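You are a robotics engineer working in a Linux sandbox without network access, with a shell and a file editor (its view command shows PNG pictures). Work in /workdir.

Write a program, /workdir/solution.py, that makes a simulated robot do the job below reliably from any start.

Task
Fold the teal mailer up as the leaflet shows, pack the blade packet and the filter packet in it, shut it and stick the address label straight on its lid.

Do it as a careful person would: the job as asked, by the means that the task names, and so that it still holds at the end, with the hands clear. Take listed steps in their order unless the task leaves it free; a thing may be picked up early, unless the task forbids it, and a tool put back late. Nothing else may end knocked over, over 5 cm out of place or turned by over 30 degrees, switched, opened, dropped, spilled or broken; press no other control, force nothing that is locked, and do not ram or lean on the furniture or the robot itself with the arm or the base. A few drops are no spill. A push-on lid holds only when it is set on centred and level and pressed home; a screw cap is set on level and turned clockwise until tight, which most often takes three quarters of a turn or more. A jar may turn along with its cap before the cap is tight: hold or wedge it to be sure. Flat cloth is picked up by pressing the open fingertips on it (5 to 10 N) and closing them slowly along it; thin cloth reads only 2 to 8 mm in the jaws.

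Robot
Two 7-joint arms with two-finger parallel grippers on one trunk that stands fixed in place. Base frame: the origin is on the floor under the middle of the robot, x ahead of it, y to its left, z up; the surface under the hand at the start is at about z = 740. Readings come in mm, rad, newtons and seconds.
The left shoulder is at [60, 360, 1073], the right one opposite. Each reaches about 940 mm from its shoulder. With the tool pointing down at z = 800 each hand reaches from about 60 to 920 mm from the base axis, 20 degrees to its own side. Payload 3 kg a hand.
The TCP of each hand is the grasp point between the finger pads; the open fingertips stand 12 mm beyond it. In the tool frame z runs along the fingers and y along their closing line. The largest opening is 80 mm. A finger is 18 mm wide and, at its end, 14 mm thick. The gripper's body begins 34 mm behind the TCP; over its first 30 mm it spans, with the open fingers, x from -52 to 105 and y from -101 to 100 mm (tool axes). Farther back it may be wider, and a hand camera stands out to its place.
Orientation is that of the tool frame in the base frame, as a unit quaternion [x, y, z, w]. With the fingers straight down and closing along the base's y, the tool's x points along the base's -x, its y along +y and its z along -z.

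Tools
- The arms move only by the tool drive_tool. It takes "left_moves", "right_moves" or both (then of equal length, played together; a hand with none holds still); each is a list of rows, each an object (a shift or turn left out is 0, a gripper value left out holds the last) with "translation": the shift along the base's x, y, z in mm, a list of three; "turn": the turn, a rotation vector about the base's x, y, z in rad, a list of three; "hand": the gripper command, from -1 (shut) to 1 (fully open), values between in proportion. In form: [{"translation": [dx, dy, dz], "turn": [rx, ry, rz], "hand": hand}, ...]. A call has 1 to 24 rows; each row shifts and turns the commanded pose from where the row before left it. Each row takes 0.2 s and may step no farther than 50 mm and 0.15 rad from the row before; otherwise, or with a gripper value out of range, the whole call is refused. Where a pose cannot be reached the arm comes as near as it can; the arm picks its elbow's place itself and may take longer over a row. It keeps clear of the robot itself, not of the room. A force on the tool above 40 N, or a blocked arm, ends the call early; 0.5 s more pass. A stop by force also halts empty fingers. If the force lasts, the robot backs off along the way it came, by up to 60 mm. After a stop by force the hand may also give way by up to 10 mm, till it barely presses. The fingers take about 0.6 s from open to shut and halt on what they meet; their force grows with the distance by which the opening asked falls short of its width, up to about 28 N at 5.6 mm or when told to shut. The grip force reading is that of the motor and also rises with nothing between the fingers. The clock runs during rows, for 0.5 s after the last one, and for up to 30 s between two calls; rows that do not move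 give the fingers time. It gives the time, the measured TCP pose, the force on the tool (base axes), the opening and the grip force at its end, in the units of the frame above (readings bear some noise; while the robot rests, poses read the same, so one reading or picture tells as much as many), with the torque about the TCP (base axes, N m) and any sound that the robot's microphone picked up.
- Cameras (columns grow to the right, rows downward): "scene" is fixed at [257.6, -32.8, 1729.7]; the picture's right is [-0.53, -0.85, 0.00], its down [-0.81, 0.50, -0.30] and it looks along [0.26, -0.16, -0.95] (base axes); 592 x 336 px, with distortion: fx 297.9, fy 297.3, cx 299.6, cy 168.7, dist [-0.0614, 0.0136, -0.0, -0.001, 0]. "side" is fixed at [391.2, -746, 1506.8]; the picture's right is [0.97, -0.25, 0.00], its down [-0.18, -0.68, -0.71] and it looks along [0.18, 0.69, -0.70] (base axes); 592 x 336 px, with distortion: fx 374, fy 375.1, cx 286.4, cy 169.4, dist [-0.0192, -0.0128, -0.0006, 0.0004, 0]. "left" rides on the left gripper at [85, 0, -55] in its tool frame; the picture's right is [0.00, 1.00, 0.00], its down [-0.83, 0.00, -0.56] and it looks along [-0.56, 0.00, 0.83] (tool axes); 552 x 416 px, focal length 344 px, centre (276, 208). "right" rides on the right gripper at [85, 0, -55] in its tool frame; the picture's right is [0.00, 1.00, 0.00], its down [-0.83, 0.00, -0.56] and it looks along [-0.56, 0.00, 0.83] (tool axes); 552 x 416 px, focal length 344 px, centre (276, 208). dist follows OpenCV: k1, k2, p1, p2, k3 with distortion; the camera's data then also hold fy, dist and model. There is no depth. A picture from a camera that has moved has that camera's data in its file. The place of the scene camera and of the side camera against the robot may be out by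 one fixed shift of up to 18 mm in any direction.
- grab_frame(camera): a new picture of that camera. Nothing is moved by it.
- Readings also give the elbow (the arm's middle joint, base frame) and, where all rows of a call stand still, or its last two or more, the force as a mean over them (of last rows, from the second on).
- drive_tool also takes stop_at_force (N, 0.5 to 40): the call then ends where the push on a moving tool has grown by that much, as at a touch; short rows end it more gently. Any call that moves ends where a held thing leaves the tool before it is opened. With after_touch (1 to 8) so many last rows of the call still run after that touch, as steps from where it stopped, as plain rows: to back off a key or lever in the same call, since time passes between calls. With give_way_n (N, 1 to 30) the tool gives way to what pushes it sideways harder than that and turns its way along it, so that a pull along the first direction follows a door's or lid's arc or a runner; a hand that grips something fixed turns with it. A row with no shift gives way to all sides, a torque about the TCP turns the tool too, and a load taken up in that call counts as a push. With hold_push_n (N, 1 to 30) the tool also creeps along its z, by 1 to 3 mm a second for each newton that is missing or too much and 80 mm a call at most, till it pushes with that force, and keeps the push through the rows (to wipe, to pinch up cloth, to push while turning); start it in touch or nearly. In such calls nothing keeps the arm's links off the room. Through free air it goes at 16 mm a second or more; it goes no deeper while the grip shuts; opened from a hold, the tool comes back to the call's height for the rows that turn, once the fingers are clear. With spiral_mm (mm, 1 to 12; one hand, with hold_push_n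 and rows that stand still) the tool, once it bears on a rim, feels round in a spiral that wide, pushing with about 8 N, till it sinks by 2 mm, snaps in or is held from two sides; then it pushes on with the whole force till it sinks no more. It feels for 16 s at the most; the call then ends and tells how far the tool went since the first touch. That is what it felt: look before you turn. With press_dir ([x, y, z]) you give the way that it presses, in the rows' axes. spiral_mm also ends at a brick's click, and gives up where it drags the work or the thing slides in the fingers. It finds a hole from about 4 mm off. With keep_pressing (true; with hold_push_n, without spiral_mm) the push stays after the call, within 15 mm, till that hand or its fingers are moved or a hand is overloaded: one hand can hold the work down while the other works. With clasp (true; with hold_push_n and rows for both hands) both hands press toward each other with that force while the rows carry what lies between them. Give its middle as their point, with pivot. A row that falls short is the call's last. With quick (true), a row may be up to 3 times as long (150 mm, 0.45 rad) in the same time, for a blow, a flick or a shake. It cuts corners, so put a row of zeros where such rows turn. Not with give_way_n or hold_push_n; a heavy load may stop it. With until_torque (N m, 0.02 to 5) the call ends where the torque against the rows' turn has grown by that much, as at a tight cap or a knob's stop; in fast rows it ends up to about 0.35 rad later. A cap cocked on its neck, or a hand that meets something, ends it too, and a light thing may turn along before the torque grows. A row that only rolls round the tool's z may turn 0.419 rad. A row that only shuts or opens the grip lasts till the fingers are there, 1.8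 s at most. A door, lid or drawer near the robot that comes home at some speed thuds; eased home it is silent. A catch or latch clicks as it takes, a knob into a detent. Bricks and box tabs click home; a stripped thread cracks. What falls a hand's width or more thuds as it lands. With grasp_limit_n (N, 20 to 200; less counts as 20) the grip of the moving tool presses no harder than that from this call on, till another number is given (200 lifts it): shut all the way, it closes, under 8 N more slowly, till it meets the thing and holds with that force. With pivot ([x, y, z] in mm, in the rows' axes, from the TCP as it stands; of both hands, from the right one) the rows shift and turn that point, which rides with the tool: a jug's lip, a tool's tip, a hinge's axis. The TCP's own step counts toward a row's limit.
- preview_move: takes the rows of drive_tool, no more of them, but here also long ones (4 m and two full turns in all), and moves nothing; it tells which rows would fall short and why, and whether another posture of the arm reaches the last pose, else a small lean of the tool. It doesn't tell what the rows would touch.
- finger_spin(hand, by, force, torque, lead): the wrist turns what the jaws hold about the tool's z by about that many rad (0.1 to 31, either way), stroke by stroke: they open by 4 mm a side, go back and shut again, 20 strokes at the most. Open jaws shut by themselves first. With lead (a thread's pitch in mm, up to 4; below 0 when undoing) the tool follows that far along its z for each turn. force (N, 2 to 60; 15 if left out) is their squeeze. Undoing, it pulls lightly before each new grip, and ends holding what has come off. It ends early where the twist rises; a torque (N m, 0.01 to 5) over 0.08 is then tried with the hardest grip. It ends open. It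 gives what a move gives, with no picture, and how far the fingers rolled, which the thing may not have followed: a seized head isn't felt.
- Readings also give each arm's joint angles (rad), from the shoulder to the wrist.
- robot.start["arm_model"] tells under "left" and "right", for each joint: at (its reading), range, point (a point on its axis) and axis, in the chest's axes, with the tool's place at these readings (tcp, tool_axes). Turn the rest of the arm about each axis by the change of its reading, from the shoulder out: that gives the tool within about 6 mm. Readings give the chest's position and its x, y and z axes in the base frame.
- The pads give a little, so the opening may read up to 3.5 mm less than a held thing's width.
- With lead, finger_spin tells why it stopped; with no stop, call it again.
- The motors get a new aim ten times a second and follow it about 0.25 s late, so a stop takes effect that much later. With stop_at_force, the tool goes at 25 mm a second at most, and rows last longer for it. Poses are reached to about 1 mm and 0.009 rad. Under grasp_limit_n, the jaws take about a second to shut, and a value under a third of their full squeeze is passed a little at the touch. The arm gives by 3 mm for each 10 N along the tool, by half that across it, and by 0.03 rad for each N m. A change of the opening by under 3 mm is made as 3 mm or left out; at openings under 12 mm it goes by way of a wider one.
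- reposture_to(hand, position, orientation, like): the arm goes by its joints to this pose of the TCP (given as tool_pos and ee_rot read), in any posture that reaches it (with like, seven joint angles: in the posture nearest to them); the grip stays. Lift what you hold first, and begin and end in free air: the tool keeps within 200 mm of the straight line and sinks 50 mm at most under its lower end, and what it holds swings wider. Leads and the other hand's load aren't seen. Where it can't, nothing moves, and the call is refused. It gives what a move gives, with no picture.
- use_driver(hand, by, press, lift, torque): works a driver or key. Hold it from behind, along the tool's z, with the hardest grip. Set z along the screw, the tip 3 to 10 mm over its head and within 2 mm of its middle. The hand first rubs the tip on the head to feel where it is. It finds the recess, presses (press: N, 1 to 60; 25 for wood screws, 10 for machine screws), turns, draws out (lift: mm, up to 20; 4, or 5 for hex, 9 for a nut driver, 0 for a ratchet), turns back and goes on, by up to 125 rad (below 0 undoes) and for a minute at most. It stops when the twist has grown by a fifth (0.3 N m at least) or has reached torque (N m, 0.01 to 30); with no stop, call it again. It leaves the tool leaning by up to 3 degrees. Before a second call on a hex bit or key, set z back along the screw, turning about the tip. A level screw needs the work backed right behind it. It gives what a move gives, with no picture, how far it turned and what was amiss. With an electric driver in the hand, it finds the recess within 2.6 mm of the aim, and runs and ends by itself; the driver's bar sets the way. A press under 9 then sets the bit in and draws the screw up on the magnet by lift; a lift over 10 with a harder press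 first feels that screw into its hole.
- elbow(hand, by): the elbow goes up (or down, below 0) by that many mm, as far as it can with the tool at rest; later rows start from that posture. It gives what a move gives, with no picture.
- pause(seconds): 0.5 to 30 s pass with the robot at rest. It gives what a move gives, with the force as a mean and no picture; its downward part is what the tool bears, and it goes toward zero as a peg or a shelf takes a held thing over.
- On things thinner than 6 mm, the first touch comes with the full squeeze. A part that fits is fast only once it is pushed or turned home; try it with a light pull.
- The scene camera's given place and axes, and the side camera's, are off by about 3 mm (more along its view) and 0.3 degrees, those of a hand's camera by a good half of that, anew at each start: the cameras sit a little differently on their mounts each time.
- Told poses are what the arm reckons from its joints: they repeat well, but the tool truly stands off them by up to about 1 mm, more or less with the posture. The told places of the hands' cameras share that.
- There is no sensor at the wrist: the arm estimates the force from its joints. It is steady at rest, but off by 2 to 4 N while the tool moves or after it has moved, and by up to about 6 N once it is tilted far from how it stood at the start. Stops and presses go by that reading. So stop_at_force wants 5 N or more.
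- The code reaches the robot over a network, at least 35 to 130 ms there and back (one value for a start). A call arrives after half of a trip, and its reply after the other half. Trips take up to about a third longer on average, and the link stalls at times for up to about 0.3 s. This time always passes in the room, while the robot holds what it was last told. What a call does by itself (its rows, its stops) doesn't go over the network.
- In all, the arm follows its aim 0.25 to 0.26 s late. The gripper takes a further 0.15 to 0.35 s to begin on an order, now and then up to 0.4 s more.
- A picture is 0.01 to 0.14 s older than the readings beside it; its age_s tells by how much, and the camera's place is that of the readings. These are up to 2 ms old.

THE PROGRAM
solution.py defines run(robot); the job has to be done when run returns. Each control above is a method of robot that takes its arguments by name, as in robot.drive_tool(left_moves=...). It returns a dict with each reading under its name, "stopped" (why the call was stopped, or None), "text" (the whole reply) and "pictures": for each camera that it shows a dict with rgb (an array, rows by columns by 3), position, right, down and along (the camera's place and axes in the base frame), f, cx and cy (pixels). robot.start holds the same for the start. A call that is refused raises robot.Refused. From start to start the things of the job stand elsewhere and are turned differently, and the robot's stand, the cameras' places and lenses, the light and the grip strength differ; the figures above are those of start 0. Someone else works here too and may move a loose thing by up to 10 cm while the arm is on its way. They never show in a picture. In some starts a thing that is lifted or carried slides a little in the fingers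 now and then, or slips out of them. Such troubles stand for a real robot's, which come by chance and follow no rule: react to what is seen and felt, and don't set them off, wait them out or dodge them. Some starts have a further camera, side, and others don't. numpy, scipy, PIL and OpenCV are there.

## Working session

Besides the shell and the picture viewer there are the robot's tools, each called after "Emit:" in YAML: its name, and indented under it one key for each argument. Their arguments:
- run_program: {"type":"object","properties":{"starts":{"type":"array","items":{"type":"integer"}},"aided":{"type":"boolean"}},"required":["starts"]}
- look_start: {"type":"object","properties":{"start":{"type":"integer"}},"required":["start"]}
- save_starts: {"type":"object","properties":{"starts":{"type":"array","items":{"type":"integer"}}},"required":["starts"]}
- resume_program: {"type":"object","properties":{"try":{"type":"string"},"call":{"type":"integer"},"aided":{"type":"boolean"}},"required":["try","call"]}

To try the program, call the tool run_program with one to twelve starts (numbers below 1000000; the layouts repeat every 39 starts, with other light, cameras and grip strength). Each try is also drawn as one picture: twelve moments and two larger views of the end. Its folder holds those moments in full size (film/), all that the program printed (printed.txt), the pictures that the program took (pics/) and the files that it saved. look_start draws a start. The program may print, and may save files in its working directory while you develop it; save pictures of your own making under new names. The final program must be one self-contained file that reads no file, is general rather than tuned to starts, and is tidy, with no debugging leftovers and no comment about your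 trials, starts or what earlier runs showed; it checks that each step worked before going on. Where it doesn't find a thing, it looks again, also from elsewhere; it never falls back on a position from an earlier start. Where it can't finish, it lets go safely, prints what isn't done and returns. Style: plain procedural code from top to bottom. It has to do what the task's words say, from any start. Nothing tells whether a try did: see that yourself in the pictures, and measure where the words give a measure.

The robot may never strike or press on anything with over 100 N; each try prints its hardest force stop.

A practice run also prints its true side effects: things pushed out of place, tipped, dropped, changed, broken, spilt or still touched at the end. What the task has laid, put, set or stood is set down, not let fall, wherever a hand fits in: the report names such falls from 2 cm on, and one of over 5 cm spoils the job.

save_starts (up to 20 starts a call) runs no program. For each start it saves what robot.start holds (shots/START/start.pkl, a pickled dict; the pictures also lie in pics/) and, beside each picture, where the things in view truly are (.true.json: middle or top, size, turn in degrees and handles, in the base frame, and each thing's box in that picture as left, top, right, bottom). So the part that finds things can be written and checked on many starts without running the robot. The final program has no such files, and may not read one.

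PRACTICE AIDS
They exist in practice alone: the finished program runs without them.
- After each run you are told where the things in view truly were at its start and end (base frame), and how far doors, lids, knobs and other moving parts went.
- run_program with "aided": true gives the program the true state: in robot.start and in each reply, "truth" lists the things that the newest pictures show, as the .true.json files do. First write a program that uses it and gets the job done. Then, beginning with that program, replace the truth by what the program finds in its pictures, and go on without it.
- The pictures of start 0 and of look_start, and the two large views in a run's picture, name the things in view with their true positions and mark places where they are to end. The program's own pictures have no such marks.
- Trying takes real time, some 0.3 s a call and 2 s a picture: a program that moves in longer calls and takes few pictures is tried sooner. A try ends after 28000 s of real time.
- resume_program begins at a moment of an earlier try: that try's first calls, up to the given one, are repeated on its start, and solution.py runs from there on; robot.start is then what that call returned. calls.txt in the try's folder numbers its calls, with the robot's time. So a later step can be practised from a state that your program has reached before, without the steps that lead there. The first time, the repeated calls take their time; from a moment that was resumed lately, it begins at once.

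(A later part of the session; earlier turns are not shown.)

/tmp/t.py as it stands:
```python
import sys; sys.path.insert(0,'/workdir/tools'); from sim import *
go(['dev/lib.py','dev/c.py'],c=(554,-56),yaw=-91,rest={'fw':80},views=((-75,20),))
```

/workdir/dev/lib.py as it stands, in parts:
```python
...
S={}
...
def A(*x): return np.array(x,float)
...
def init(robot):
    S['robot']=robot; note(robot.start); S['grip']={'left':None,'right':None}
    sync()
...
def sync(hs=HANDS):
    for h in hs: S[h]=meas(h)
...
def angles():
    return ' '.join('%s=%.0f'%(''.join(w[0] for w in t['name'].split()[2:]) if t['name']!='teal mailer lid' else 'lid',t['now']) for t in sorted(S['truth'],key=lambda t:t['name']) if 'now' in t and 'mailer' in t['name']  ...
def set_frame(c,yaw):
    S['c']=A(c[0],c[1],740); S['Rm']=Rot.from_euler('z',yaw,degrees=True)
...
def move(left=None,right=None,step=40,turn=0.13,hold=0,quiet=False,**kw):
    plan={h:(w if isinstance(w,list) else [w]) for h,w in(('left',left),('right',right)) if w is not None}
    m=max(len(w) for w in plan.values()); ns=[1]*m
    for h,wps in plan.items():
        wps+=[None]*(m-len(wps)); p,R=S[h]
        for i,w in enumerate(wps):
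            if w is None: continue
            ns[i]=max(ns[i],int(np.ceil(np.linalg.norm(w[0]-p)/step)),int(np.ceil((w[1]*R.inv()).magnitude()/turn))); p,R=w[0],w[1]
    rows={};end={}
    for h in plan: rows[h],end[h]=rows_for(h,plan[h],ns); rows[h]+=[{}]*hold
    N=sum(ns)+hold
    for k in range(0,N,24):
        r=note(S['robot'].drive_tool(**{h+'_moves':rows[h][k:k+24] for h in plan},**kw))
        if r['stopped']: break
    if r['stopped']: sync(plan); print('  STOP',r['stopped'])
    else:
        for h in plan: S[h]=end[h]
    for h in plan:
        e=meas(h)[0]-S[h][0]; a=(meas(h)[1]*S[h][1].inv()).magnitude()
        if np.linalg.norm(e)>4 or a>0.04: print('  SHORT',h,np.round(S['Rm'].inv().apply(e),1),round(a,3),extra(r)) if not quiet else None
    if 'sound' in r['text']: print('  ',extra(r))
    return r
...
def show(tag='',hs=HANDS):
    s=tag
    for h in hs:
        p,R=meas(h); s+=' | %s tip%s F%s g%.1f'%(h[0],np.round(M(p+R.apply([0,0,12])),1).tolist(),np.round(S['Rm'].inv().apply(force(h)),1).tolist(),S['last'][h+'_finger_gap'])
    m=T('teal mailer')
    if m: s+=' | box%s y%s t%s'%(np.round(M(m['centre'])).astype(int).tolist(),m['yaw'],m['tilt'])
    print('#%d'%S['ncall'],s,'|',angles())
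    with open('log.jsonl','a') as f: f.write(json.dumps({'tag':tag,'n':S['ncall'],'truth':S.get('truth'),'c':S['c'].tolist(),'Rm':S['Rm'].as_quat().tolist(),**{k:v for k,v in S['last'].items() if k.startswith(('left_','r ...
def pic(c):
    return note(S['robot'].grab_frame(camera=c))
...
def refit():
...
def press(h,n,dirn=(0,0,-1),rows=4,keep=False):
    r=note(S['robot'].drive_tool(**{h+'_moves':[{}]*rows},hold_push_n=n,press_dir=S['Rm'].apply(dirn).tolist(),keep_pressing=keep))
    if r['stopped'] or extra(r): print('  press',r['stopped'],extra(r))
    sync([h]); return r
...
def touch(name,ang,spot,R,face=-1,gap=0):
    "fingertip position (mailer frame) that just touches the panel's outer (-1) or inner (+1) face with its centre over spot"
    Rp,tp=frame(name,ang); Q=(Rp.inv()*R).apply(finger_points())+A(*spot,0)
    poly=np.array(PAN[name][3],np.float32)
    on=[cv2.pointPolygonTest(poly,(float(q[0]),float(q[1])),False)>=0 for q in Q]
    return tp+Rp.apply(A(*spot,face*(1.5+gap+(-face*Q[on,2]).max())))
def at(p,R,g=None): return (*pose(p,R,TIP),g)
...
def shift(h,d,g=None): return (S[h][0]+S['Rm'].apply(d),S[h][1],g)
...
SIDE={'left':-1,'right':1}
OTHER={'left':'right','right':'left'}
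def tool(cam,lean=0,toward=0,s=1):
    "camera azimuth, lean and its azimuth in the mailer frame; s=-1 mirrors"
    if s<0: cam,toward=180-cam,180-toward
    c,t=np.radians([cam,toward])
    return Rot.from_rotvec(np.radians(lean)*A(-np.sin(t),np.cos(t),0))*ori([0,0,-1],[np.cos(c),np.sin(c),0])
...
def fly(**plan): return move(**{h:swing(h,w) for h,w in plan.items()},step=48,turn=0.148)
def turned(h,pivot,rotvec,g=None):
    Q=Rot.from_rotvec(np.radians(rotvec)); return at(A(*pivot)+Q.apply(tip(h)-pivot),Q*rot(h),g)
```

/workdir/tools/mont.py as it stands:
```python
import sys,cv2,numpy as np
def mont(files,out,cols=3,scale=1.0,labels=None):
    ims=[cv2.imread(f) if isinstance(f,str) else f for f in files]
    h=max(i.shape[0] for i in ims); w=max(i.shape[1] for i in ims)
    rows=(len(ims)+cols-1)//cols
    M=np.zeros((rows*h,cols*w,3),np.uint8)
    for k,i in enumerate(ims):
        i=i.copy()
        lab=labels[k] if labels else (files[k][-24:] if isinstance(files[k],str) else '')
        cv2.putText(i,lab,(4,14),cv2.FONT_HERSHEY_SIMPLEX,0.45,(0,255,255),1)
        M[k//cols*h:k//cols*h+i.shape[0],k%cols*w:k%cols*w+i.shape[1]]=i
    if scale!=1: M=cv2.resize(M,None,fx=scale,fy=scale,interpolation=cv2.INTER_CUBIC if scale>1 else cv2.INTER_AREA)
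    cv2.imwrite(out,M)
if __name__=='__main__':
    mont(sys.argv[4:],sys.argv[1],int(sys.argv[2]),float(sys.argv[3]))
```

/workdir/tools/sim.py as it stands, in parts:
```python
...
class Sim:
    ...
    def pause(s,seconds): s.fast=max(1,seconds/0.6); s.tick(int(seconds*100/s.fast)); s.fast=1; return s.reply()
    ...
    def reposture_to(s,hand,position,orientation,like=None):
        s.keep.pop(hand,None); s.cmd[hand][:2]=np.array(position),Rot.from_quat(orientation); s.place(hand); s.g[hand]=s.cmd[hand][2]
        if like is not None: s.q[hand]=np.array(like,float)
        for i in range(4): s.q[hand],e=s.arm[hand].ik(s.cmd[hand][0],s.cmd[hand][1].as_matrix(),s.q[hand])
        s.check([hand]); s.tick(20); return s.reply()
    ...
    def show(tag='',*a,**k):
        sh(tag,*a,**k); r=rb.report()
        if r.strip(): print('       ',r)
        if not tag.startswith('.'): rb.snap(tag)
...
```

```bash
cd /workdir && cat > dev/c.py <<'E'
def hold_flap(h):
    s=SIDE[h]; R=tool(0,15,0,s)
    fly(**{h:at(A(s*170,0,110),R,70)}); move(**{h:at(A(s*170,0,9),R)},step=25); press(h,22,rows=5,keep=True)
def front_ear(h):
    s=SIDE[h]; n=h[0]+'fe'; R=tool(-90); st={'fw':80}
    P=[touch(n,{**st,n:a},(s*122,-87),R,gap=(6 if a==0 else 0)) for a in(0,15,30,45,60,75,90,105,120,135)]
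    fly(**{h:at(P[0]+A(0,0,80),R,0)}); move(**{h:at(P[0],R)},step=25); show('.ear0',[h])
    move(**{h:[at(p,R) for p in P[1:]]},step=12,hold=2); show('ear',[h])
    move(**{h:[at(p,R) for p in P[-2:3:-1]]+[at(P[4]+A(s*4,0,70),R)]},step=20); show('.ear up',[h])
def pinch_front(h,u):
    s=SIDE[h]; R=tool(0,0,0,s)
    fly(**{h:at(A(s*u,-60,120),R,40)}); move(**{h:[at(A(s*u,-60,36),R)]},step=20)
    move(**{h:at(A(s*u,-60,36),R,0)},hold=4); move(**{h:at(A(s*u,-54,36),R,0)},step=2); show('.pinched',[h])
def flap(h,far=208):
    s=SIDE[h]; o=OTHER[h]; v=-10
    def corner(u,z,lean=0,g=0):
        k=np.radians(lean); return at(A(s*(u+(14+g/2)*np.cos(k)),v,z-(14+g/2)*np.sin(k)),tool(-90,lean,0,s),g)
    def arc(r,a,lean): return corner(88+r*np.cos(np.radians(a)),r*np.sin(np.radians(a)),lean)
    fly(**{h:corner(225,110,45)})
    flat=(*S[o],None)
    move(**{o:turned(o,(-s*far,0,0),(0,-s*np.degrees(95/(far+208)),0)),h:corner(222,55,45)},step=12)
    move(**{h:arc(106,31,45)},step=12); show('tilt')
    move(**{o:flat},step=5); press(o,8,rows=4,keep=True); show('down')
    move(**{h:[arc(104,a,45*(90-a)/60) for a in np.linspace(40,90,6)]},step=12); show('raised')
    way=[corner(72,98,0,10),corner(55,85,0,26),corner(42,68,0,42)]
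    move(**{h:way},step=6); show('over')
    move(**{h:[corner(42,50,0,42),corner(48,36,0,34),corner(55,28,0,26)]},step=5); show('down')
    move(**{h:[corner(65,26,0,12),corner(71,26,0,0)]},step=2,hold=5); show('shut')
    move(**{h:corner(60,26,0,22)},hold=3); move(**{h:shift(h,[0,0,80])}); show('off')
def run(robot):
    init(robot); refit()
    hold_flap('right'); front_ear('left'); move(right=shift('right',[0,0,100])); 
    move(left=at(A(-200,-20,110),tool(-90)))
    refit(); pinch_front('right',62); flap('left')
E
python3 /tmp/t.py 2>&1 | tail -40
```

```text
#5 .ear0 | l tip[-122.0, -80.2, 30.4] F[-0.0, 0.0, 0.0] g0.0 | box[0, 0, 2] y-91.0 t0 | fw=80
        Rf+/riw:12 Rf-/riw:12 
#6 ear | l tip[-71.8, -21.6, 40.8] F[-2.3, 0.6, 0.3] g0.0 | box[5, 8, 2] y-93.1 t0 | fw=76 lfe=139
        Lf-mid/lfe:31 Lf-/lfe:8 Rf+/riw:12 Rf-/riw:12 
#7 .ear up | l tip[-124.0, -37.6, 107.9] F[0.0, 0.0, -0.0] g0.0 | box[5, 8, 2] y-93.1 t0 | fw=80 lfe=77
        Lf-mid/lfe:1 Lf-/lfe:2 Rf+/riw:11 Rf-/riw:11 
#13 .pinched | r tip[61.9, -54.1, 32.0] F[-0.0, -0.4, 0.2] g2.7 | box[0, 0, 2] y-93.1 t0 | fw=90 lfe=77
        Rf+/fw:28 Rf+/riw:3 Rf-/fw:28 Rf-/riw:3 
#16 tilt | l tip[-189.6, -9.8, 44.9] F[-4.7, 1.0, 0.7] g0.0 | r tip[74.8, -54.2, 64.0] F[4.5, -1.0, -0.8] g2.7 | box[8, -1, 40] y-93.0 t12 | fw=85 lfe=77 liw=1 low=2 lwt=1 row=1
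        Lf-mid/liw:6 Rf+/fw:29 Rf-/fw:28 
#18 down | l tip[-189.1, -10.0, 44.5] F[-2.0, 0.1, -0.8] g0.0 | r tip[62.4, -54.0, 31.6] F[2.3, -1.1, 7.9] g2.8 | box[0, 1, 3] y-93.4 t1 | fw=89 lfe=80 liw=8 low=22 lwt=9 rbe=1 row=1
        Lf-mid/liw:11 Lf-/liw:2 Rf+/fw:30 Rf-/fw:28 
#19 raised | l tip[-102.3, -10.1, 104.0] F[-1.4, -0.4, -0.2] g0.0 | r tip[62.0, -53.6, 30.7] F[0.3, 1.8, 7.9] g2.7 | box[1, 1, 2] y-93.3 t0 | fw=90 lfe=90 liw=4 low=87 lwt=5
        Lf-/liw:2 Rf+/fw:29 Rf-/fw:29 
#20 over | l tip[-77.0, -10.0, 68.5] F[-0.1, -0.1, 2.9] g42.0 | r tip[62.0, -53.7, 30.2] F[0.6, 1.3, 7.9] g2.7 | box[1, 1, 2] y-93.3 t0 | fw=90 lfe=90 liw=9 low=90 lwt=73
        Lbody/Rwrist:0 Lf-/liw:4 Rf+/fw:28 Rf-/fw:29 !arms=(10.11, 'w5/w5')
#21 down | l tip[-81.4, -10.0, 28.6] F[3.0, -0.0, 3.6] g26.3 | r tip[61.8, -53.8, 29.8] F[-0.9, 0.9, 7.9] g2.7 | box[0, 1, 2] y-93.2 t0 | fw=90 lfe=90 liw=57 low=89 lwt=101
        Lf-/liw:6 Rf+/fw:28 Rf-/fw:29 !arms=(5.16, 'w5/w5')
   click l
#22 shut | l tip[-84.9, -10.0, 26.5] F[0.5, -0.1, 2.5] g9.2 | r tip[61.9, -53.8, 29.4] F[-0.3, 0.7, 7.9] g2.7 | box[0, 0, 2] y-93.1 t0 | fw=90 lfe=90 liw=90 low=90 lwt=90
        Lf+/low:28 Lf-/liw:28 Rf+/fw:28 Rf-/fw:29 !arms=(8.73, 'w5/w5')
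#24 off | l tip[-85.0, -10.0, 106.0] F[0.0, -0.0, -0.0] g22.0 | r tip[61.9, -53.9, 29.0] F[-0.1, 0.6, 7.9] g2.7 | box[0, 0, 2] y-93.1 t0 | fw=90 lfe=90 liw=90 low=90 lwt=90
        Lf+/low:28 Lf-/liw:28 Rf+/fw:28 Rf-/fw:28 !arms=(10.42, 'w5/w5')
calls 24 time 43 cpu 9
```

```bash
cd /workdir && sed -i "s/n=h\[0\]+'fe'; R=tool(-90); st/n=h[0]+'fe'; R=tool(-90,22,0,s); st/" dev/c.py && sed -i "s/(s\*122,-87)/(s*122,-85)/" dev/c.py && cat >> dev/c.py <<'E'
    move(left=at(A(-150,-10,130),tool(-90),0)); move(right=shift('right',[0,0,0],30),hold=3); show('free'); pic('left'); pic('side')
    move(right=shift('right',[0,0,90])); show('free')
    hold_flap('right'); move(left=at(A(-20,-30,120),tool(-90),0)); move(left=at(A(-20,-30,42),tool(-90)),step=20)
    for v in (-55,-62,-69,-76): move(left=at(A(-20,v,42),tool(-90)),step=3,hold=3); show('.open',['left'])
    move(left=at(A(-20,-40,42),tool(-90)),step=10,hold=3); show('.back',['left'])
    move(left=at(A(-20,0,170),tool(-90))); pic('left')
E
python3 /tmp/t.py 2>&1 | sed -n '3,6p;23,$p'; tools/mk dev/c.py
```

```text
#6 ear | l tip[-70.8, -22.8, 39.1] F[-2.2, -3.1, 2.9] g0.0 | box[4, 14, 2] y-95.0 t0 | fw=124
        Lf+/fw:5 Lf+/lfe:15 Lf-/lfe:8 Rf+/riw:13 Rf-/riw:16 
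#7 .ear up | l tip[-122.8, -36.5, 106.1] F[0.0, -0.0, -0.0] g0.0 | box[4, 15, 2] y-95.5 t0 | fw=80 lfe=3
        Lf+/fw:4 Lf+/lfe:8 Lf-/lfe:4 Rf+/riw:12 Rf-/riw:12 
  SHORT right [-0.3  0.  -5.5] 0.002 []
#26 free | l tip[-150.0, -10.0, 130.0] F[0.0, -0.0, -0.0] g0.0 | r tip[61.9, -54.0, 27.8] F[0.0, -0.0, 0.0] g30.0 | box[0, 2, 2] y-95.1 t0 | fw=80 lfe=3 lwt=34
        Rf+/fw:28 Rf-/fw:28 
  SHORT right [-0.3  0.  -5.5] 0.002 []
#29 free | l tip[-150.0, -10.0, 130.0] F[0.0, -0.0, -0.0] g0.0 | r tip[61.9, -54.0, 117.8] F[0.0, 0.0, -0.0] g30.0 | box[0, 2, 2] y-95.1 t0 | fw=80 lfe=3 lwt=34
  SHORT right [-0.3  0.  -5.5] 0.002 []
#35 .open | l tip[-20.0, -54.9, 42.0] F[0.2, 0.7, -0.0] g0.0 | box[0, 1, 2] y-95.1 t0 | fw=73 lfe=3 lwt=34
        Lf-/fw:1 Rf+/riw:11 Rf-/riw:13 
#36 .open | l tip[-19.9, -61.8, 42.0] F[0.3, 1.2, 0.3] g0.0 | box[0, 1, 2] y-94.9 t0 | fw=65 lfe=3 lwt=34
        Lf-/fw:1 Rf+/riw:11 Rf-/riw:13 
#37 .open | l tip[-19.9, -68.7, 42.1] F[0.3, 1.5, 0.8] g0.0 | box[0, 0, 2] y-94.6 t0 | fw=58 lfe=3 lwt=34
        Lf-/fw:2 Rf+/riw:12 Rf-/riw:13 
#38 .open | l tip[-19.9, -75.7, 42.2] F[0.3, 1.6, 1.2] g0.0 | box[0, -1, 2] y-94.4 t0 | fw=52 lfe=3 lwt=34
        Lf-/fw:2 Rf+/riw:12 Rf-/riw:13 
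#39 .back | l tip[-20.0, -40.0, 42.0] F[0.0, -0.0, 0.0] g0.0 | box[0, -1, 2] y-94.4 t0 | fw=80 lfe=3 lwt=34
        Lf-/fw:2 Rf+/riw:11 Rf-/riw:12 
calls 41 time 64 cpu 16
```

```bash
cd /workdir && python3 - <<'E'
s=open('dev/c.py').read()
s=s.replace("""    hold_flap('right'); front_ear('left'); move(right=shift('right',[0,0,100])); 
    move(left=at(A(-200,-20,110),tool(-90)))
    refit(); pinch_front('right',62); flap('left')""","""    if 'arm_model' not in robot.start:
        robot.reposture_to(hand='left',position=[480,200,930],orientation=[0,1,0,0],like=[.2,.3,.1,1.9,0,1,.35]); pause(); sync()
    pinch_front('right',62); press('right',10,keep=True); front_ear('left'); flap('left')""")
s=s.replace("R=tool(-90,22,0,s); st={'fw':80}","R=tool(-90,10,0,s); st={'fw':86}").replace("(s*122,-85)","(s*122,-87)")
s=s.replace("move(**{h:at(A(s*u,-54,36),R,0)},step=2); show","move(**{h:at(A(s*u,-56.5,36),tool(0,4,-90,s),0)},step=2); show")
open('dev/c.py','w').write(s)
E
python3 /tmp/t.py 2>&1 | grep -v SHORT | cut -c1-220; tools/mk dev/c.py
```

```text
#4 .pinched | r tip[62.0, -56.5, 36.0] F[0.0, -0.3, 0.0] g2.7 | box[0, 0, 2] y-91.0 t0 | fw=86
        Rf+/fw:28 Rf-/fw:28 
#7 .ear0 | l tip[-122.0, -74.0, 33.2] F[-0.0, 0.0, 0.0] g0.0 | box[0, 0, 2] y-91.0 t0 | fw=86
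        Rf+/fw:28 Rf-/fw:28 
#8 ear | l tip[-71.5, -17.8, 37.1] F[-1.7, 0.6, 0.1] g0.0 | box[1, 1, 2] y-91.5 t0 | fw=86 lfe=135
        Lf-/lfe:4 Rf+/fw:28 Rf-/fw:31 
#9 .ear up | l tip[-123.1, -33.3, 106.0] F[0.0, -0.0, -0.0] g0.0 | box[0, 0, 2] y-91.0 t0 | fw=86 lfe=75
        Lf-/lfe:2 Rf+/fw:28 Rf-/fw:29 
#12 tilt | l tip[-189.6, -9.8, 44.9] F[-5.1, 1.2, 0.8] g0.0 | r tip[74.7, -56.7, 63.1] F[4.9, -1.2, -0.9] g2.7 | box[8, -1, 39] y-91.0 t11 | fw=82 lfe=75 liw=1 low=2 lwt=2 row=1 rwt=1
        Lf-mid/liw:7 Rf+/fw:29 Rf-/fw:28 
#14 down | l tip[-189.0, -10.0, 44.6] F[-1.3, 0.1, -0.8] g0.0 | r tip[62.5, -56.4, 32.5] F[2.7, 0.1, 7.9] g2.7 | box[1, 0, 2] y-91.2 t0 | fw=86 lfe=76 liw=6 low=26 lwt=7
        Lf-mid/liw:4 Lf-/liw:2 Rf+/fw:29 Rf-/fw:28 
#15 raised | l tip[-102.3, -10.0, 104.0] F[-1.4, -0.1, -0.1] g0.0 | r tip[62.3, -56.4, 32.0] F[1.6, 0.6, 7.9] g2.7 | box[1, 0, 2] y-91.3 t0 | fw=86 lfe=89 liw=4 low=87 lwt=5
        Lf-/liw:2 Rf+/fw:28 Rf-/fw:29 
#16 over | l tip[-77.0, -10.0, 68.5] F[-0.0, -0.1, 2.9] g42.0 | r tip[62.2, -56.4, 31.6] F[1.2, 0.6, 7.9] g2.7 | box[1, 0, 2] y-91.2 t0 | fw=86 lfe=90 liw=9 low=90 lwt=73
        Lf-/liw:4 Rf+/fw:28 Rf-/fw:29 
#17 down | l tip[-81.4, -10.0, 28.6] F[3.1, -0.0, 3.4] g26.3 | r tip[61.8, -56.3, 31.1] F[-0.8, 0.7, 7.9] g2.7 | box[1, 0, 2] y-91.1 t0 | fw=86 lfe=90 liw=56 low=89 lwt=102
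        Lf-/liw:7 Rf+/fw:28 Rf-/fw:29 
   click l
#18 shut | l tip[-84.8, -10.0, 26.4] F[1.1, -0.1, 2.1] g9.2 | r tip[61.9, -56.4, 30.7] F[-0.7, 0.5, 7.9] g2.7 | box[1, 0, 2] y-91.0 t0 | fw=86 lfe=90 liw=90 low=90 lwt=90
        Lf+/low:27 Lf-/liw:29 Rf+/fw:28 Rf-/fw:29 
#20 off | l tip[-85.0, -10.0, 106.0] F[0.0, -0.0, -0.0] g22.0 | r tip[61.9, -56.4, 30.3] F[-0.3, 0.5, 7.9] g2.7 | box[1, 0, 2] y-91.0 t0 | fw=86 lfe=90 liw=90 low=90 lwt=90
        Lf+/low:27 Lf-/liw:29 Rf+/fw:27 Rf-/fw:29 
#22 free | l tip[-150.0, -10.0, 130.0] F[0.0, -0.0, -0.0] g0.0 | r tip[62.0, -56.5, 28.7] F[-0.0, 0.0, 0.0] g30.0 | box[1, 0, 2] y-91.0 t0 | fw=82 lfe=90 liw=90 low=90 lwt=90
        Rf+/fw:27 Rf-/fw:29 
#25 free | l tip[-150.0, -10.0, 130.0] F[0.0, -0.0, -0.0] g0.0 | r tip[62.0, -56.5, 118.7] F[0.0, 0.0, -0.0] g30.0 | box[1, 0, 2] y-91.0 t0 | fw=82 lfe=90 liw=90 low=90 lwt=90
#31 .open | l tip[-19.8, -54.6, 42.1] F[1.1, 2.4, 0.3] g0.0 | box[0, -3, 2] y-90.2 t0 | fw=79 lfe=90 liw=90 low=90 lwt=90
        Lf+/fw:2 Lf-/fw:6 Rf+/riw:10 Rf-/riw:14 
#32 .open | l tip[-19.6, -61.2, 42.1] F[2.3, 4.4, 0.8] g0.0 | box[0, -9, 2] y-88.5 t0 | fw=78 lfe=90 liw=90 low=90 lwt=90
        Lf-/fw:10 Rf+/riw:11 Rf-/riw:14 
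#33 .open | l tip[-19.5, -68.1, 42.2] F[2.8, 5.0, 1.0] g0.0 | box[0, -15, 2] y-86.6 t0 | fw=78 lfe=90 liw=90 low=90 lwt=90
        Lf-/fw:11 Rf+/riw:10 Rf-/riw:15 
#34 .open | l tip[-19.5, -75.0, 42.2] F[2.8, 5.3, 1.1] g0.0 | box[0, -22, 2] y-84.7 t0 | fw=78 lfe=90 liw=90 low=90 lwt=90
        Lf-/fw:11 Rf+/riw:10 Rf-/riw:14 
#35 .back | l tip[-20.0, -40.0, 42.0] F[-0.0, -0.0, 0.0] g0.0 | box[0, -22, 2] y-84.7 t0 | fw=79 lfe=90 liw=90 low=90 lwt=90
        Lf-/fw:2 Rf+/riw:11 Rf-/riw:13 
calls 37 time 58 cpu 13
```

```bash
cd /workdir && sed -i "s/if 'arm_model' not in robot.start:/if robot.start['time']>1:/; s/for v in (-55,-62,-69,-76)/for v in (-53,-57,-61)/" dev/c.py && sed -i "s/show('tilt')/show('tilt'); pic('side')/" dev/c.py && tools/mk dev/c.py
```

```text
(no output)
```

Emit:
resume_program:
  try: "019_start31"
  call: 15
  aided: true

```text
start 31: the program ran to its end; ended at 123 s after 39 calls; force stops 1, the hardest at 40 N; side effects: spares box right inner is still touched; picture: runs/022_start31/film.png
truly, at the start (base frame, mm): teal mailer middle [595.0, -122.0, 741.0], turned -90.0 degrees; blade packet middle [574.0, 214.0, 748.0], turned 47.0 degrees; teal mailer inside top [599.0, -122.0, 743.0], turned -90.0 degrees; filter packet middle [721.0, 181.0, 748.0], turned -72.0 degrees; address label middle [614.0, -404.0, 815.0], turned -94.0 degrees; teal mailer right front ear middle [514.0, -231.0, 741.0], turned to -0.0 degrees (shut 90.0, open 0.0); teal mailer right outer wall middle [595.0, -240.0, 741.0], turned to -0.0 degrees (shut 90.0, open 0.0); teal mailer right wall top middle [596.0, -272.0, 741.0], turned to 0.0 degrees (shut 90.0, open 0.0); teal mailer right inner wall middle [596.0, -304.0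, 741.0], turned to 0.0 degrees (shut 90.0, open 0.0); teal mailer left inner wall middle [594.0, 59.0, 741.0], turned to 0.0 degrees (shut 90.0, open 0.0); teal mailer front wall middle [512.0, -123.0, 741.0], turned to 0.0 degrees (shut 90.0, open 0.0); teal mailer left wall top middle [594.0, 28.0, 741.0], turned to 0.0 degrees (shut 90.0, open 0.0); label feeder middle [659.0, -407.0, 777.0], turned -94.0 degrees; teal mailer left front ear middle [512.0, -14.0, 741.0], turned to -0.0 degrees (shut 90.0, open 0.0); teal mailer right back ear middle [677.0, -230.0, 741.0], turned to 0.0 degrees (shut 90.0, open 0.0); teal mailer left outer wall middle [594.0, -5.0, 741.0], turned to -0.0 degrees (shut 90.0, open 0.0)
truly, at the end (base frame, mm): teal mailer middle [555.0, -55.0, 742.0], turned -91.0 degrees; blade packet middle [575.0, 213.0, 748.0], turned 47.0 degrees; teal mailer inside top [559.0, -55.0, 743.0], turned -91.0 degrees; filter packet middle [721.0, 181.0, 748.0], turned -72.0 degrees; address label middle [614.0, -404.0, 815.0], turned -94.0 degrees; teal mailer right inner wall middle [552.0, -237.0, 741.0], turned to 0.6 degrees (shut 90.0, open 0.0); teal mailer right wall top middle [552.0, -205.0, 741.0], turned to -0.5 degrees (shut 90.0, open 0.0); teal mailer right outer wall middle [553.0, -173.0, 742.0], turned to -0.0 degrees (shut 90.0, open 0.0); teal mailer right front ear middle [487.0, -163.0, 766.0], turned to 0.1 degrees (shut 90.0, open 0.0); teal mailer right back ear middle [634.0, -165.0, 742.0], turned to 1.3 degrees (shut 90.0, open 0.0); teal mailer left inner wall middle [556.0, 44.0, 804.0], turned to 55.7 degrees (shut 90.0, open 0.0); teal mailer front wall middle [488.0, -54.0, 767.0], turned to 64.2 degrees (shut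 90.0, open 0.0); teal mailer left front ear middle [510.0, 38.0, 776.0], turned to 70.0 degrees (shut 90.0, open 0.0); teal mailer left wall top middle [556.0, 71.0, 789.0], turned to 51.1 degrees (shut 90.0, open 0.0); teal mailer left outer wall middle [556.0, 52.0, 763.0], turned to 48.7 degrees (shut 90.0, open 0.0); teal mailer right lid wing middle [718.0, -156.0, 742.0], turned to 1.3 degrees (shut 90.0, open 0.0)
truly, parts that move: teal mailer right front ear turns from 90 (shut) to 0 (open) degrees: -0 at the start, -0.1 to 0.1 on the way, 0.1 at the end; teal mailer right outer wall turns from 90 (shut) to 0 (open) degrees: -0 at the start, -0 to 2.5 on the way, -0 at the end; teal mailer right wall top turns from 90 (shut) to 0 (open) degrees: 0 at the start, -0.7 to 3.3 on the way, -0.5 at the end; teal mailer right inner wall turns from 90 (shut) to 0 (open) degrees: 0 at the start, 0 to 2.8 on the way, 0.6 at the end; teal mailer left inner wall turns from 90 (shut) to 0 (open) degrees: 0 at the start, 0 to 91.7 on the way, 55.7 at the end; teal mailer front wall turns from 90 (shut) to 0 (open) degrees: 0 at the start, 0 to 90.4 on the way, 64.2 at the end; teal mailer left wall top turns from 90 (shut) to 0 (open) degrees: 0 at the start, 0 to 97.6 on the way, 51.1 at the end; teal mailer left front ear turns from 90 (shut) to 0 (open) degrees: -0 at the start, -0.1 to 135.8 on the way, 70 at the end
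57.1, 64.1] F[-2.1, 0.9, -1.8] g2.4 | box[5, -1, 41] y-91.0 t14 | fw=82 lfe=70 rbe=1 riw=3 row=2 rwt=3
#16 down | l tip[-189.2, -10.0, 44.7] F[-1.1, 0.2, 0.0] g0.0 | r tip[61.3, -56.6, 36.6] F[0.0, -0.1, 9.6] g2.4 | box[-1, 0, 2] y-91.0 t0 | fw=85 lfe=71 liw=9 low=22 lwt=10 rbe=1 riw=1 row=1 rwt=1
#17 raised | l tip[-103.7, -9.5, 104.6] F[-3.3, 0.8, 2.8] g0.0 | r tip[61.3, -56.0, 36.6] F[1.4, 2.4, 8.6] g2.4 | box[0, 1, 2] y-91.0 t0 | fw=85 lfe=88 liw=6 low=81 lwt=15 rbe=1 riw=1 row=1 rwt=1
#18 over | l tip[-76.9, -9.8, 69.2] F[0.0, -0.1, 2.9] g42.0 | r tip[61.2, -56.1, 36.6] F[-0.6, 0.7, 10.2] g2.6 | box[0, 1, 2] y-91.0 t0 | fw=85 lfe=90 liw=13 low=90 lwt=70 riw=1 row=1 rwt=1
#19 down | l tip[-81.5, -10.6, 29.1] F[0.7, -0.6, 3.9] g26.2 | r tip[61.2, -56.1, 36.6] F[-4.3, 1.6, 7.1] g2.4 | box[0, 0, 1] y-91.0 t0 | fw=86 lfe=89 liw=60 low=89 lwt=98 riw=1 row=1 rwt=1
#20 shut | l tip[-82.6, -10.5, 28.9] F[2.4, -2.4, 8.0] g15.8 | r tip[60.5, -56.0, 36.4] F[-3.9, 1.7, 8.0] g2.4 | box[-1, 0, 1] y-91.0 t0 | fw=86 lfe=90 liw=87 low=90 lwt=80 riw=1 row=1 rwt=1
  SHORT left [1.9 0.1 4.2] 0.025 []
#22 off | l tip[-85.8, -10.6, 106.0] F[-1.6, 0.2, 1.0] g22.1 | r tip[61.2, -56.0, 36.7] F[-0.9, 3.1, 9.3] g2.4 | box[0, 1, 2] y-91.0 t0 | fw=86 lfe=82 liw=56 low=50 lwt=51 rbe=1 riw=1 row=1 rwt=1
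  SHORT right [ 1.2 -0.7 -5. ] 0.004 []
#24 free | l tip[-149.9, -10.2, 130.0] F[-0.1, 0.8, -0.1] g0.0 | r tip[62.5, -57.2, 31.6] F[1.0, 1.0, 0.1] g29.5 | box[0, 0, 2] y-91.0 t0 | fw=78 lfe=76 liw=56 low=49 lwt=51 rbe=1 riw=1 row=1 rwt=1
  SHORT right [ 1.7 -1.2 -4.8] 0.004 []
#27 free | l tip[-149.9, -10.1, 129.9] F[0.2, 1.5, 0.6] g0.0 | r tip[63.0, -57.7, 121.8] F[-0.7, 2.2, -1.3] g29.5 | box[0, 0, 2] y-91.0 t0 | fw=78 lfe=76 liw=56 low=49 lwt=51 rbe=1 riw=1 row=1 rwt=1
  SHORT right [ 0.7 -1.1 -4. ] 0.006 []
  STOP stopped in row 5 (right hand): the force on the tool passed its limit at 40 N (the readings are from after the stop); the commanded pose is now the measured one
#33 .open | l tip[-20.0, -53.9, 42.4] F[-1.6, 1.2, -0.1] g0.0 | box[-1, 0, 2] y-91.0 t0 | fw=74 lfe=73 liw=56 low=49 lwt=51 rbe=1
#34 .open | l tip[-20.1, -57.4, 42.3] F[-0.1, 1.7, 0.1] g0.0 | box[-1, 0, 2] y-91.0 t0 | fw=70 lfe=70 liw=56 low=49 lwt=51 rbe=1
#35 .open | l tip[-20.0, -61.8, 42.6] F[-0.0, 1.6, 0.1] g0.0 | box[-1, 0, 2] y-91.0 t0 | fw=64 lfe=70 liw=56 low=49 lwt=51 rbe=1
#36 .back | l tip[-19.8, -41.1, 41.9] F[0.1, -1.7, 0.5] g0.0 | box[-1, 0, 2] y-91.0 t0 | fw=64 lfe=70 liw=56 low=49 lwt=51 rbe=1
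```

```bash
cd /workdir; head -c 1500 runs/022_start31/printed.txt; python3 - <<'E'
import json
for j in map(json.loads,open('/workdir/runs/022_start31/log.jsonl')):
    if j['tag'] in('down','shut'):
        print(j['tag'],j['left_finger_force'],j['left_ft_torque'])
        for t in j['truth']:
            if 'left' in t['name'] and 'wall' in t['name']: print('  ',t['name'],t['now'],t['pivot'],t['centre'],t.get('handles'))
E
ls runs/022_start31/pics; python3 tools/mont.py out/m.png 2 1 runs/022_start31/pics/*.png
```

```text
#5 .pinched | r tip[61.5, -57.2, 36.7] F[-1.6, 1.0, -0.7] g2.4 | box[0, -1, 2] y-91.0 t0 | fw=86 rbe=1
#8 .ear0 | l tip[-122.6, -74.2, 33.3] F[-1.7, -0.0, 1.1] g0.0 | box[0, 0, 2] y-91.0 t0 | fw=86 rbe=1
#9 ear | l tip[-71.3, -18.4, 37.7] F[-1.6, -1.6, 1.7] g0.0 | box[0, 1, 2] y-91.0 t0 | fw=86 lfe=136
#10 .ear up | l tip[-123.2, -33.5, 106.3] F[-1.2, 1.3, -1.1] g0.0 | box[0, 0, 2] y-91.0 t0 | fw=86 lfe=70 rbe=1
  SHORT right [ 0.4 -0.6 -4.6] 0.009 []
#13 tilt | l tip[-189.6, -9.7, 44.8] F[-0.9, -0.2, 1.2] g0.0 | r tip[73.8, -57.1, 64.1] F[-2.1, 0.9, -1.8] g2.4 | box[5, -1, 41] y-91.0 t14 | fw=82 lfe=70 rbe=1 riw=3 row=2 rwt=3
#16 down | l tip[-189.2, -10.0, 44.7] F[-1.1, 0.2, 0.0] g0.0 | r tip[61.3, -56.6, 36.6] F[0.0, -0.1, 9.6] g2.4 | box[-1, 0, 2] y-91.0 t0 | fw=85 lfe=71 liw=9 low=22 lwt=10 rbe=1 riw=1 row=1 rwt=1
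#17 raised | l tip[-103.7, -9.5, 104.6] F[-3.3, 0.8, 2.8] g0.0 | r tip[61.3, -56.0, 36.6] F[1.4, 2.4, 8.6] g2.4 | box[0, 1, 2] y-91.0 t0 | fw=85 lfe=88 liw=6 low=81 lwt=15 rbe=1 riw=1 row=1 rwt=1
#18 over | l tip[-76.9, -9.8, 69.2] F[0.0, -0.1, 2.9] g42.0 | r tip[61.2, -56.1, 36.6] F[-0.6, 0.7, 10.2] g2.6 | box[0, 1, 2] y-91.0 t0 | fw=85 lfe=90 liw=13 low=90 lwt=70 riw=1 row=1 rwt=1
#19 down | l tip[-81.5, -10.6, 29.1] F[0.7, -0.6, 3.9] g26.2 | r tip[61.2, -56.1, 36.6] F[-4.3, 1.6, 7.1] g2.4 | box[0, 0, 1] y-91.0 t0 | fw=86 lfe=89 liw=60 low=89 lwt=98 riw=1 row=1 rwt=1
#20 shut | l tip[-82.6, -10.5, 28.9] F[2.4, -2.4, 8.0] g15.8 | r tip[60.5, -56.0, 36.4] F[-3.down 26.5 [-0.13, -0.03, 0.21]
   teal mailer left inner wall 9.2 [556.0, 92.0, 769.0] [556.0, 113.0, 788.0] [[556.0, 129.0, 802.0]]
   teal mailer left wall top 10.4 [556.0, 86.0, 765.0] [556.0, 89.0, 767.0] None
   teal mailer left outer wall 22.3 [555.0, 33.0, 743.0] [555.0, 60.0, 754.0] None
down 0.4 [-0.18, 0.2, 0.08]
   teal mailer left outer wall 89.4 [555.0, 33.0, 742.0] [555.0, 33.0, 771.0] None
   teal mailer left inner wall 59.6 [555.0, 27.0, 799.0] [555.0, 15.0, 772.0] [[555.0, 7.0, 753.0]]
   teal mailer left wall top 97.6 [555.0, 33.0, 799.0] [555.0, 30.0, 799.0] None
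shut 33.6 [-0.76, 0.12, 0.2]
   teal mailer left inner wall 87.0 [555.0, 26.0, 801.0] [555.0, 20.0, 773.0] [[555.0, 15.0, 753.0]]
   teal mailer left outer wall 90.2 [556.0, 33.0, 741.0] [556.0, 33.0, 771.0] None
   teal mailer left wall top 79.8 [556.0, 33.0, 799.0] [555.0, 30.0, 800.0] None
043_side.json
043_side.png
057_left.json
057_left.png
058_side.json
058_side.png
073_left.json
073_left.png
```

View /workdir/out/m.png

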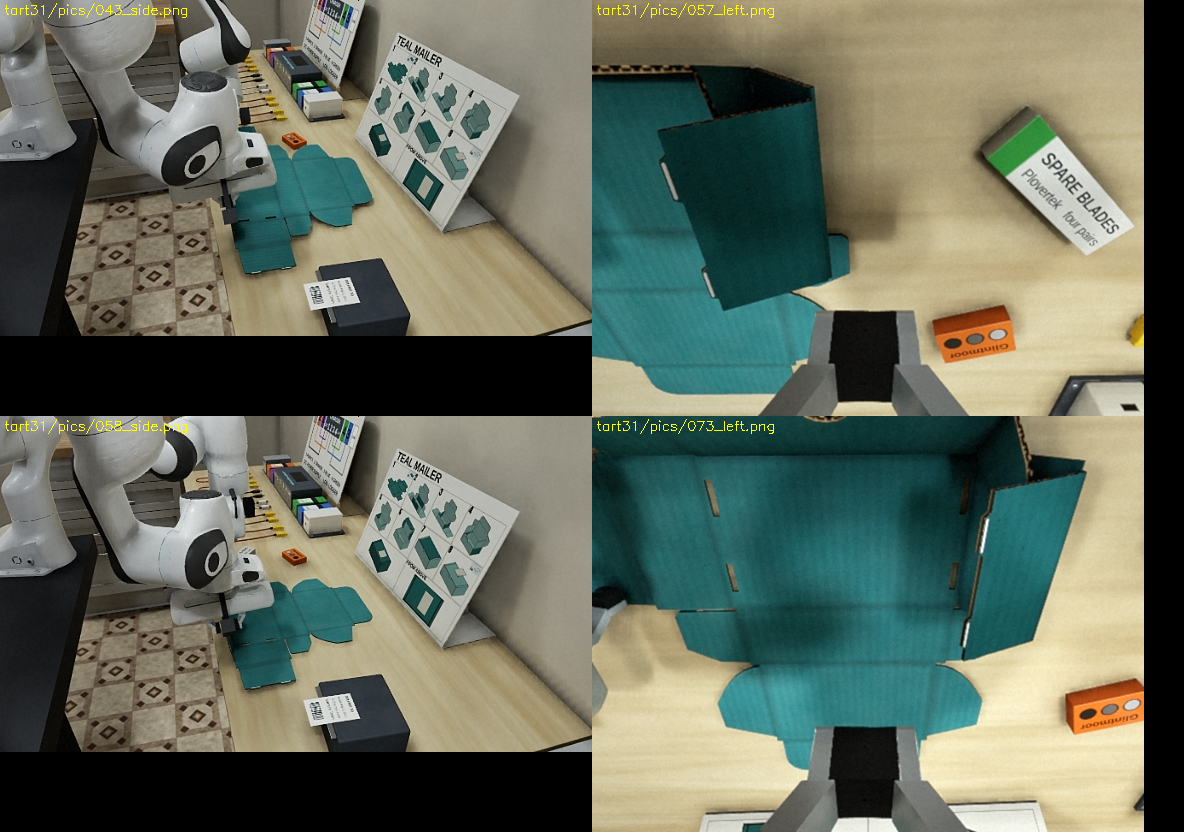

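```bash
cd /workdir && sed -n 15,22p runs/022_start31/calls.txt; sed -n 33,40p runs/022_start31/calls.txt; cat > dev/e5.py <<'E'
def run(robot):
    init(robot); set_frame((555,-55.5),-91); v=-10; R=tool(-90); 
    def go(u,z,g,**kw):
        move(left=at(A(-u,v,z),R,g),**{'step':2,'hold':3,'quiet':True,**kw}); show('%d %d %d'%(u,z,g),['left'])
    show()
    go(82,20,26); go(82,19,16); go(83,19,0,hold=6); go(85,19,0); go(85,22,0); go(85,25,0); go(85,28,0); go(85,24,0)
    go(84,24,24); move(left=shift('left',[0,0,90])); show()
E
tools/mk dev/e5.py
```

```text
15 53.8 s drive_tool
16 57.9 s reposture_to
17 59.0 s pause
18 63.2 s drive_tool
19 64.8 s drive_tool
20 66.8 s drive_tool
21 67.8 s drive_tool
22 69.2 s drive_tool
33 89.2 s drive_tool
34 91.6 s drive_tool
35 94.1 s drive_tool
36 96.3 s drive_tool
37 98.9 s drive_tool
38 99.9 s drive_tool
39 101.4 s drive_tool
40 103.6 s drive_tool
```

Emit:
resume_program:
  try: "022_start31"
  call: 34
  aided: true

```text
start 31: the program ran to its end; ended at 119 s after 10 calls; force stops 9, the hardest at 44 N; side effects: spares box front is still touched; picture: runs/023_start31/film.png
truly, at the start (base frame, mm): teal mailer middle [595.0, -122.0, 741.0], turned -90.0 degrees; blade packet middle [574.0, 214.0, 748.0], turned 47.0 degrees; teal mailer inside top [599.0, -122.0, 743.0], turned -90.0 degrees; filter packet middle [721.0, 181.0, 748.0], turned -72.0 degrees; address label middle [614.0, -404.0, 815.0], turned -94.0 degrees; teal mailer right front ear middle [514.0, -231.0, 741.0], turned to -0.0 degrees (shut 90.0, open 0.0); teal mailer right outer wall middle [595.0, -240.0, 741.0], turned to -0.0 degrees (shut 90.0, open 0.0); teal mailer right wall top middle [596.0, -272.0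, 741.0], turned to 0.0 degrees (shut 90.0, open 0.0); teal mailer right inner wall middle [596.0, -304.0, 741.0], turned to 0.0 degrees (shut 90.0, open 0.0); teal mailer left inner wall middle [594.0, 59.0, 741.0], turned to 0.0 degrees (shut 90.0, open 0.0); teal mailer front wall middle [512.0, -123.0, 741.0], turned to 0.0 degrees (shut 90.0, open 0.0); teal mailer left wall top middle [594.0, 28.0, 741.0], turned to 0.0 degrees (shut 90.0, open 0.0); label feeder middle [659.0, -407.0, 777.0], turned -94.0 degrees; teal mailer left front ear middle [512.0, -14.0, 741.0], turned to -0.0 degrees (shut 90.0, open 0.0); teal mailer right back ear middle [677.0, -230.0, 741.0], turned to 0.0 degrees (shut 90.0, open 0.0); teal mailer left outer wall middle [594.0, -5.0, 741.0], turned to -0.0 degrees (shut 90.0, open 0.0)
truly, at the end (base frame, mm): teal mailer middle [559.0, -59.0, 742.0], turned -92.0 degrees; blade packet middle [575.0, 213.0, 748.0], turned 47.0 degrees; teal mailer inside top [563.0, -59.0, 744.0], turned -92.0 degrees; filter packet middle [721.0, 181.0, 748.0], turned -72.0 degrees; address label middle [614.0, -404.0, 815.0], turned -94.0 degrees; teal mailer right front ear middle [499.0, -165.0, 770.0], turned to 0.1 degrees (shut 90.0, open 0.0); teal mailer front wall middle [503.0, -57.0, 771.0], turned to 86.0 degrees (shut 90.0, open 0.0); teal mailer left inner wall middle [564.0, 58.0, 819.0], turned to 1.4 degrees (shut 90.0, open 0.0); teal mailer right outer wall middle [554.0, -177.0, 743.0], turned to 0.8 degrees (shut 90.0, open 0.0); teal mailer right wall top middle [553.0, -209.0, 744.0], turned to 1.2 degrees (shut 90.0, open 0.0); teal mailer left wall top middle [565.0, 67.0, 788.0], turned to 57.4 degrees (shut 90.0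, open 0.0); teal mailer left front ear middle [531.0, 30.0, 771.0], turned to 82.7 degrees (shut 90.0, open 0.0); teal mailer right inner wall middle [552.0, -241.0, 746.0], turned to 1.3 degrees (shut 90.0, open 0.0); teal mailer left outer wall middle [564.0, 48.0, 763.0], turned to 48.5 degrees (shut 90.0, open 0.0); teal mailer right back ear middle [636.0, -171.0, 743.0], turned to 1.3 degrees (shut 90.0, open 0.0); teal mailer back wall middle [642.0, -63.0, 742.0], turned to -0.0 degrees (shut 90.0, open 0.0)
truly, parts that move: teal mailer right front ear turns from 90 (shut) to 0 (open) degrees: -0 at the start, -0.1 to 0.1 on the way, 0.1 at the end; teal mailer right outer wall turns from 90 (shut) to 0 (open) degrees: -0 at the start, -0 to 2.5 on the way, 0.8 at the end; teal mailer right wall top turns from 90 (shut) to 0 (open) degrees: 0 at the start, 0 to 3.3 on the way, 1.2 at the end; teal mailer right inner wall turns from 90 (shut) to 0 (open) degrees: 0 at the start, 0 to 2.8 on the way, 1.3 at the end; teal mailer left inner wall turns from 90 (shut) to 0 (open) degrees: 0 at the start, 0 to 12.6 on the way, 1.4 at the end; teal mailer front wall turns from 90 (shut) to 0 (open) degrees: 0 at the start, 0 to 90.4 on the way, 86 at the end; teal mailer left wall top turns from 90 (shut) to 0 (open) degrees: 0 at the start, 0 to 96.9 on the way, 57.4 at the end; teal mailer left front ear turns from 90 (shut) to 0 (open) degrees: -0 at the start, -0.1 to 135.8 on the way, 82.7 at the end
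ured one
#2 82 19 16 | l tip[-75.8, -8.7, 61.1] F[-1.8, 1.5, 3.8] g16.3 | box[1, 1, 1] y-91.0 t0 | fw=85 lfe=88 liw=2 low=84 lwt=94 riw=1 row=1 rwt=1
  STOP stopped in row 11 (left hand): the force on the tool passed its limit at 44 N (the readings are from after the stop); the commanded pose is now the measured one
#3 83 19 0 | l tip[-76.2, -7.6, 61.4] F[-0.1, -2.2, 13.4] g7.9 | box[2, 2, 2] y-91.0 t0 | fw=86 lfe=89 liw=2 low=86 lwt=92 riw=1 row=1 rwt=1
  STOP stopped in row 11 (left hand): the force on the tool passed its limit at 42 N (the readings are from after the stop); the commanded pose is now the measured one
#4 85 19 0 | l tip[-75.1, -6.5, 60.8] F[-1.1, -1.0, 5.8] g0.0 | box[2, 2, 2] y-92.0 t0 | fw=86 lfe=89 liw=3 low=90 lwt=91 riw=1 row=1 rwt=1
  STOP stopped in row 12 (left hand): the force on the tool passed its limit at 44 N (the readings are from after the stop); the commanded pose is now the measured one
#5 85 22 0 | l tip[-75.9, -6.1, 61.2] F[-1.2, -3.1, 7.8] g0.0 | box[2, 2, 2] y-92.0 t0 | fw=86 lfe=89 liw=2 low=89 lwt=92 riw=1 row=1 rwt=1
  STOP stopped in row 11 (left hand): the force on the tool passed its limit at 44 N (the readings are from after the stop); the commanded pose is now the measured one
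#6 85 25 0 | l tip[-75.3, -5.0, 61.2] F[-0.5, 0.5, 6.3] g0.0 | box[3, 3, 2] y-92.0 t0 | fw=86 lfe=89 liw=3 low=88 lwt=92 riw=1 row=1 rwt=1
  STOP stopped in row 13 (left hand): the force on the tool passed its limit at 43 N (the readings are from after the stop); the commanded pose is now the measured one
#7 85 28 0 | l tip[-76.3, -4.3, 61.2] F[-0.6, -1.4, 8.6] g0.0 | box[3, 3, 2] y-92.0 t0 | fw=86 lfe=89 liw=3 low=88 lwt=93 riw=1 row=1 rwt=1
  STOP stopped in row 11 (left hand): the force on the tool passed its limit at 42 N (the readings are from after the stop); the commanded pose is now the measured one
#8 85 24 0 | l tip[-75.6, -3.8, 61.1] F[-1.7, -1.7, 9.5] g0.0 | box[3, 4, 2] y-92.0 t0 | fw=86 lfe=89 liw=2 low=88 lwt=93 riw=1 row=1 rwt=1
  STOP stopped in row 11 (left hand): the force on the tool passed its limit at 44 N (the readings are from after the stop); the commanded pose is now the measured one
#9 84 24 24 | l tip[-74.7, -3.4, 60.7] F[-0.2, -3.0, 8.7] g24.0 | box[3, 3, 2] y-92.0 t0 | fw=86 lfe=88 liw=5 low=78 lwt=97 riw=1 row=1 rwt=1
#10  | l tip[-74.2, -3.2, 149.9] F[-0.4, 1.7, -1.0] g24.0 | r tip[63.4, -53.2, 37.3] F[0.3, -2.0, 0.1] g2.4 | box[3, 4, 2] y-92.0 t0 | fw=86 lfe=83 liw=1 low=48 lwt=57 rbe=1 riw=1 row=1 rwt=1
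```

```bash
cd /workdir && python3 - <<'E'
s=open('dev/lib.py').read()
s=s.replace("print('#%d'%S['ncall'],s,","print('%.1f'%S['last']['time'],s,")
s=s.replace("if r['stopped']: sync(plan); print('  STOP',r['stopped'])","""if r['stopped']:
        sync(plan); print('  STOP',r['stopped'][:70]); S['stops']=S.get('stops',0)+1
        if S['stops']>2: show('abort'); raise SystemExit""")
s=s.replace("abs(t['now'])>0.6","abs(t['now'])>2.5")
open('dev/lib.py','w').write(s)
E
tools/mk dev/e5.py
```

```text
(no output)
```

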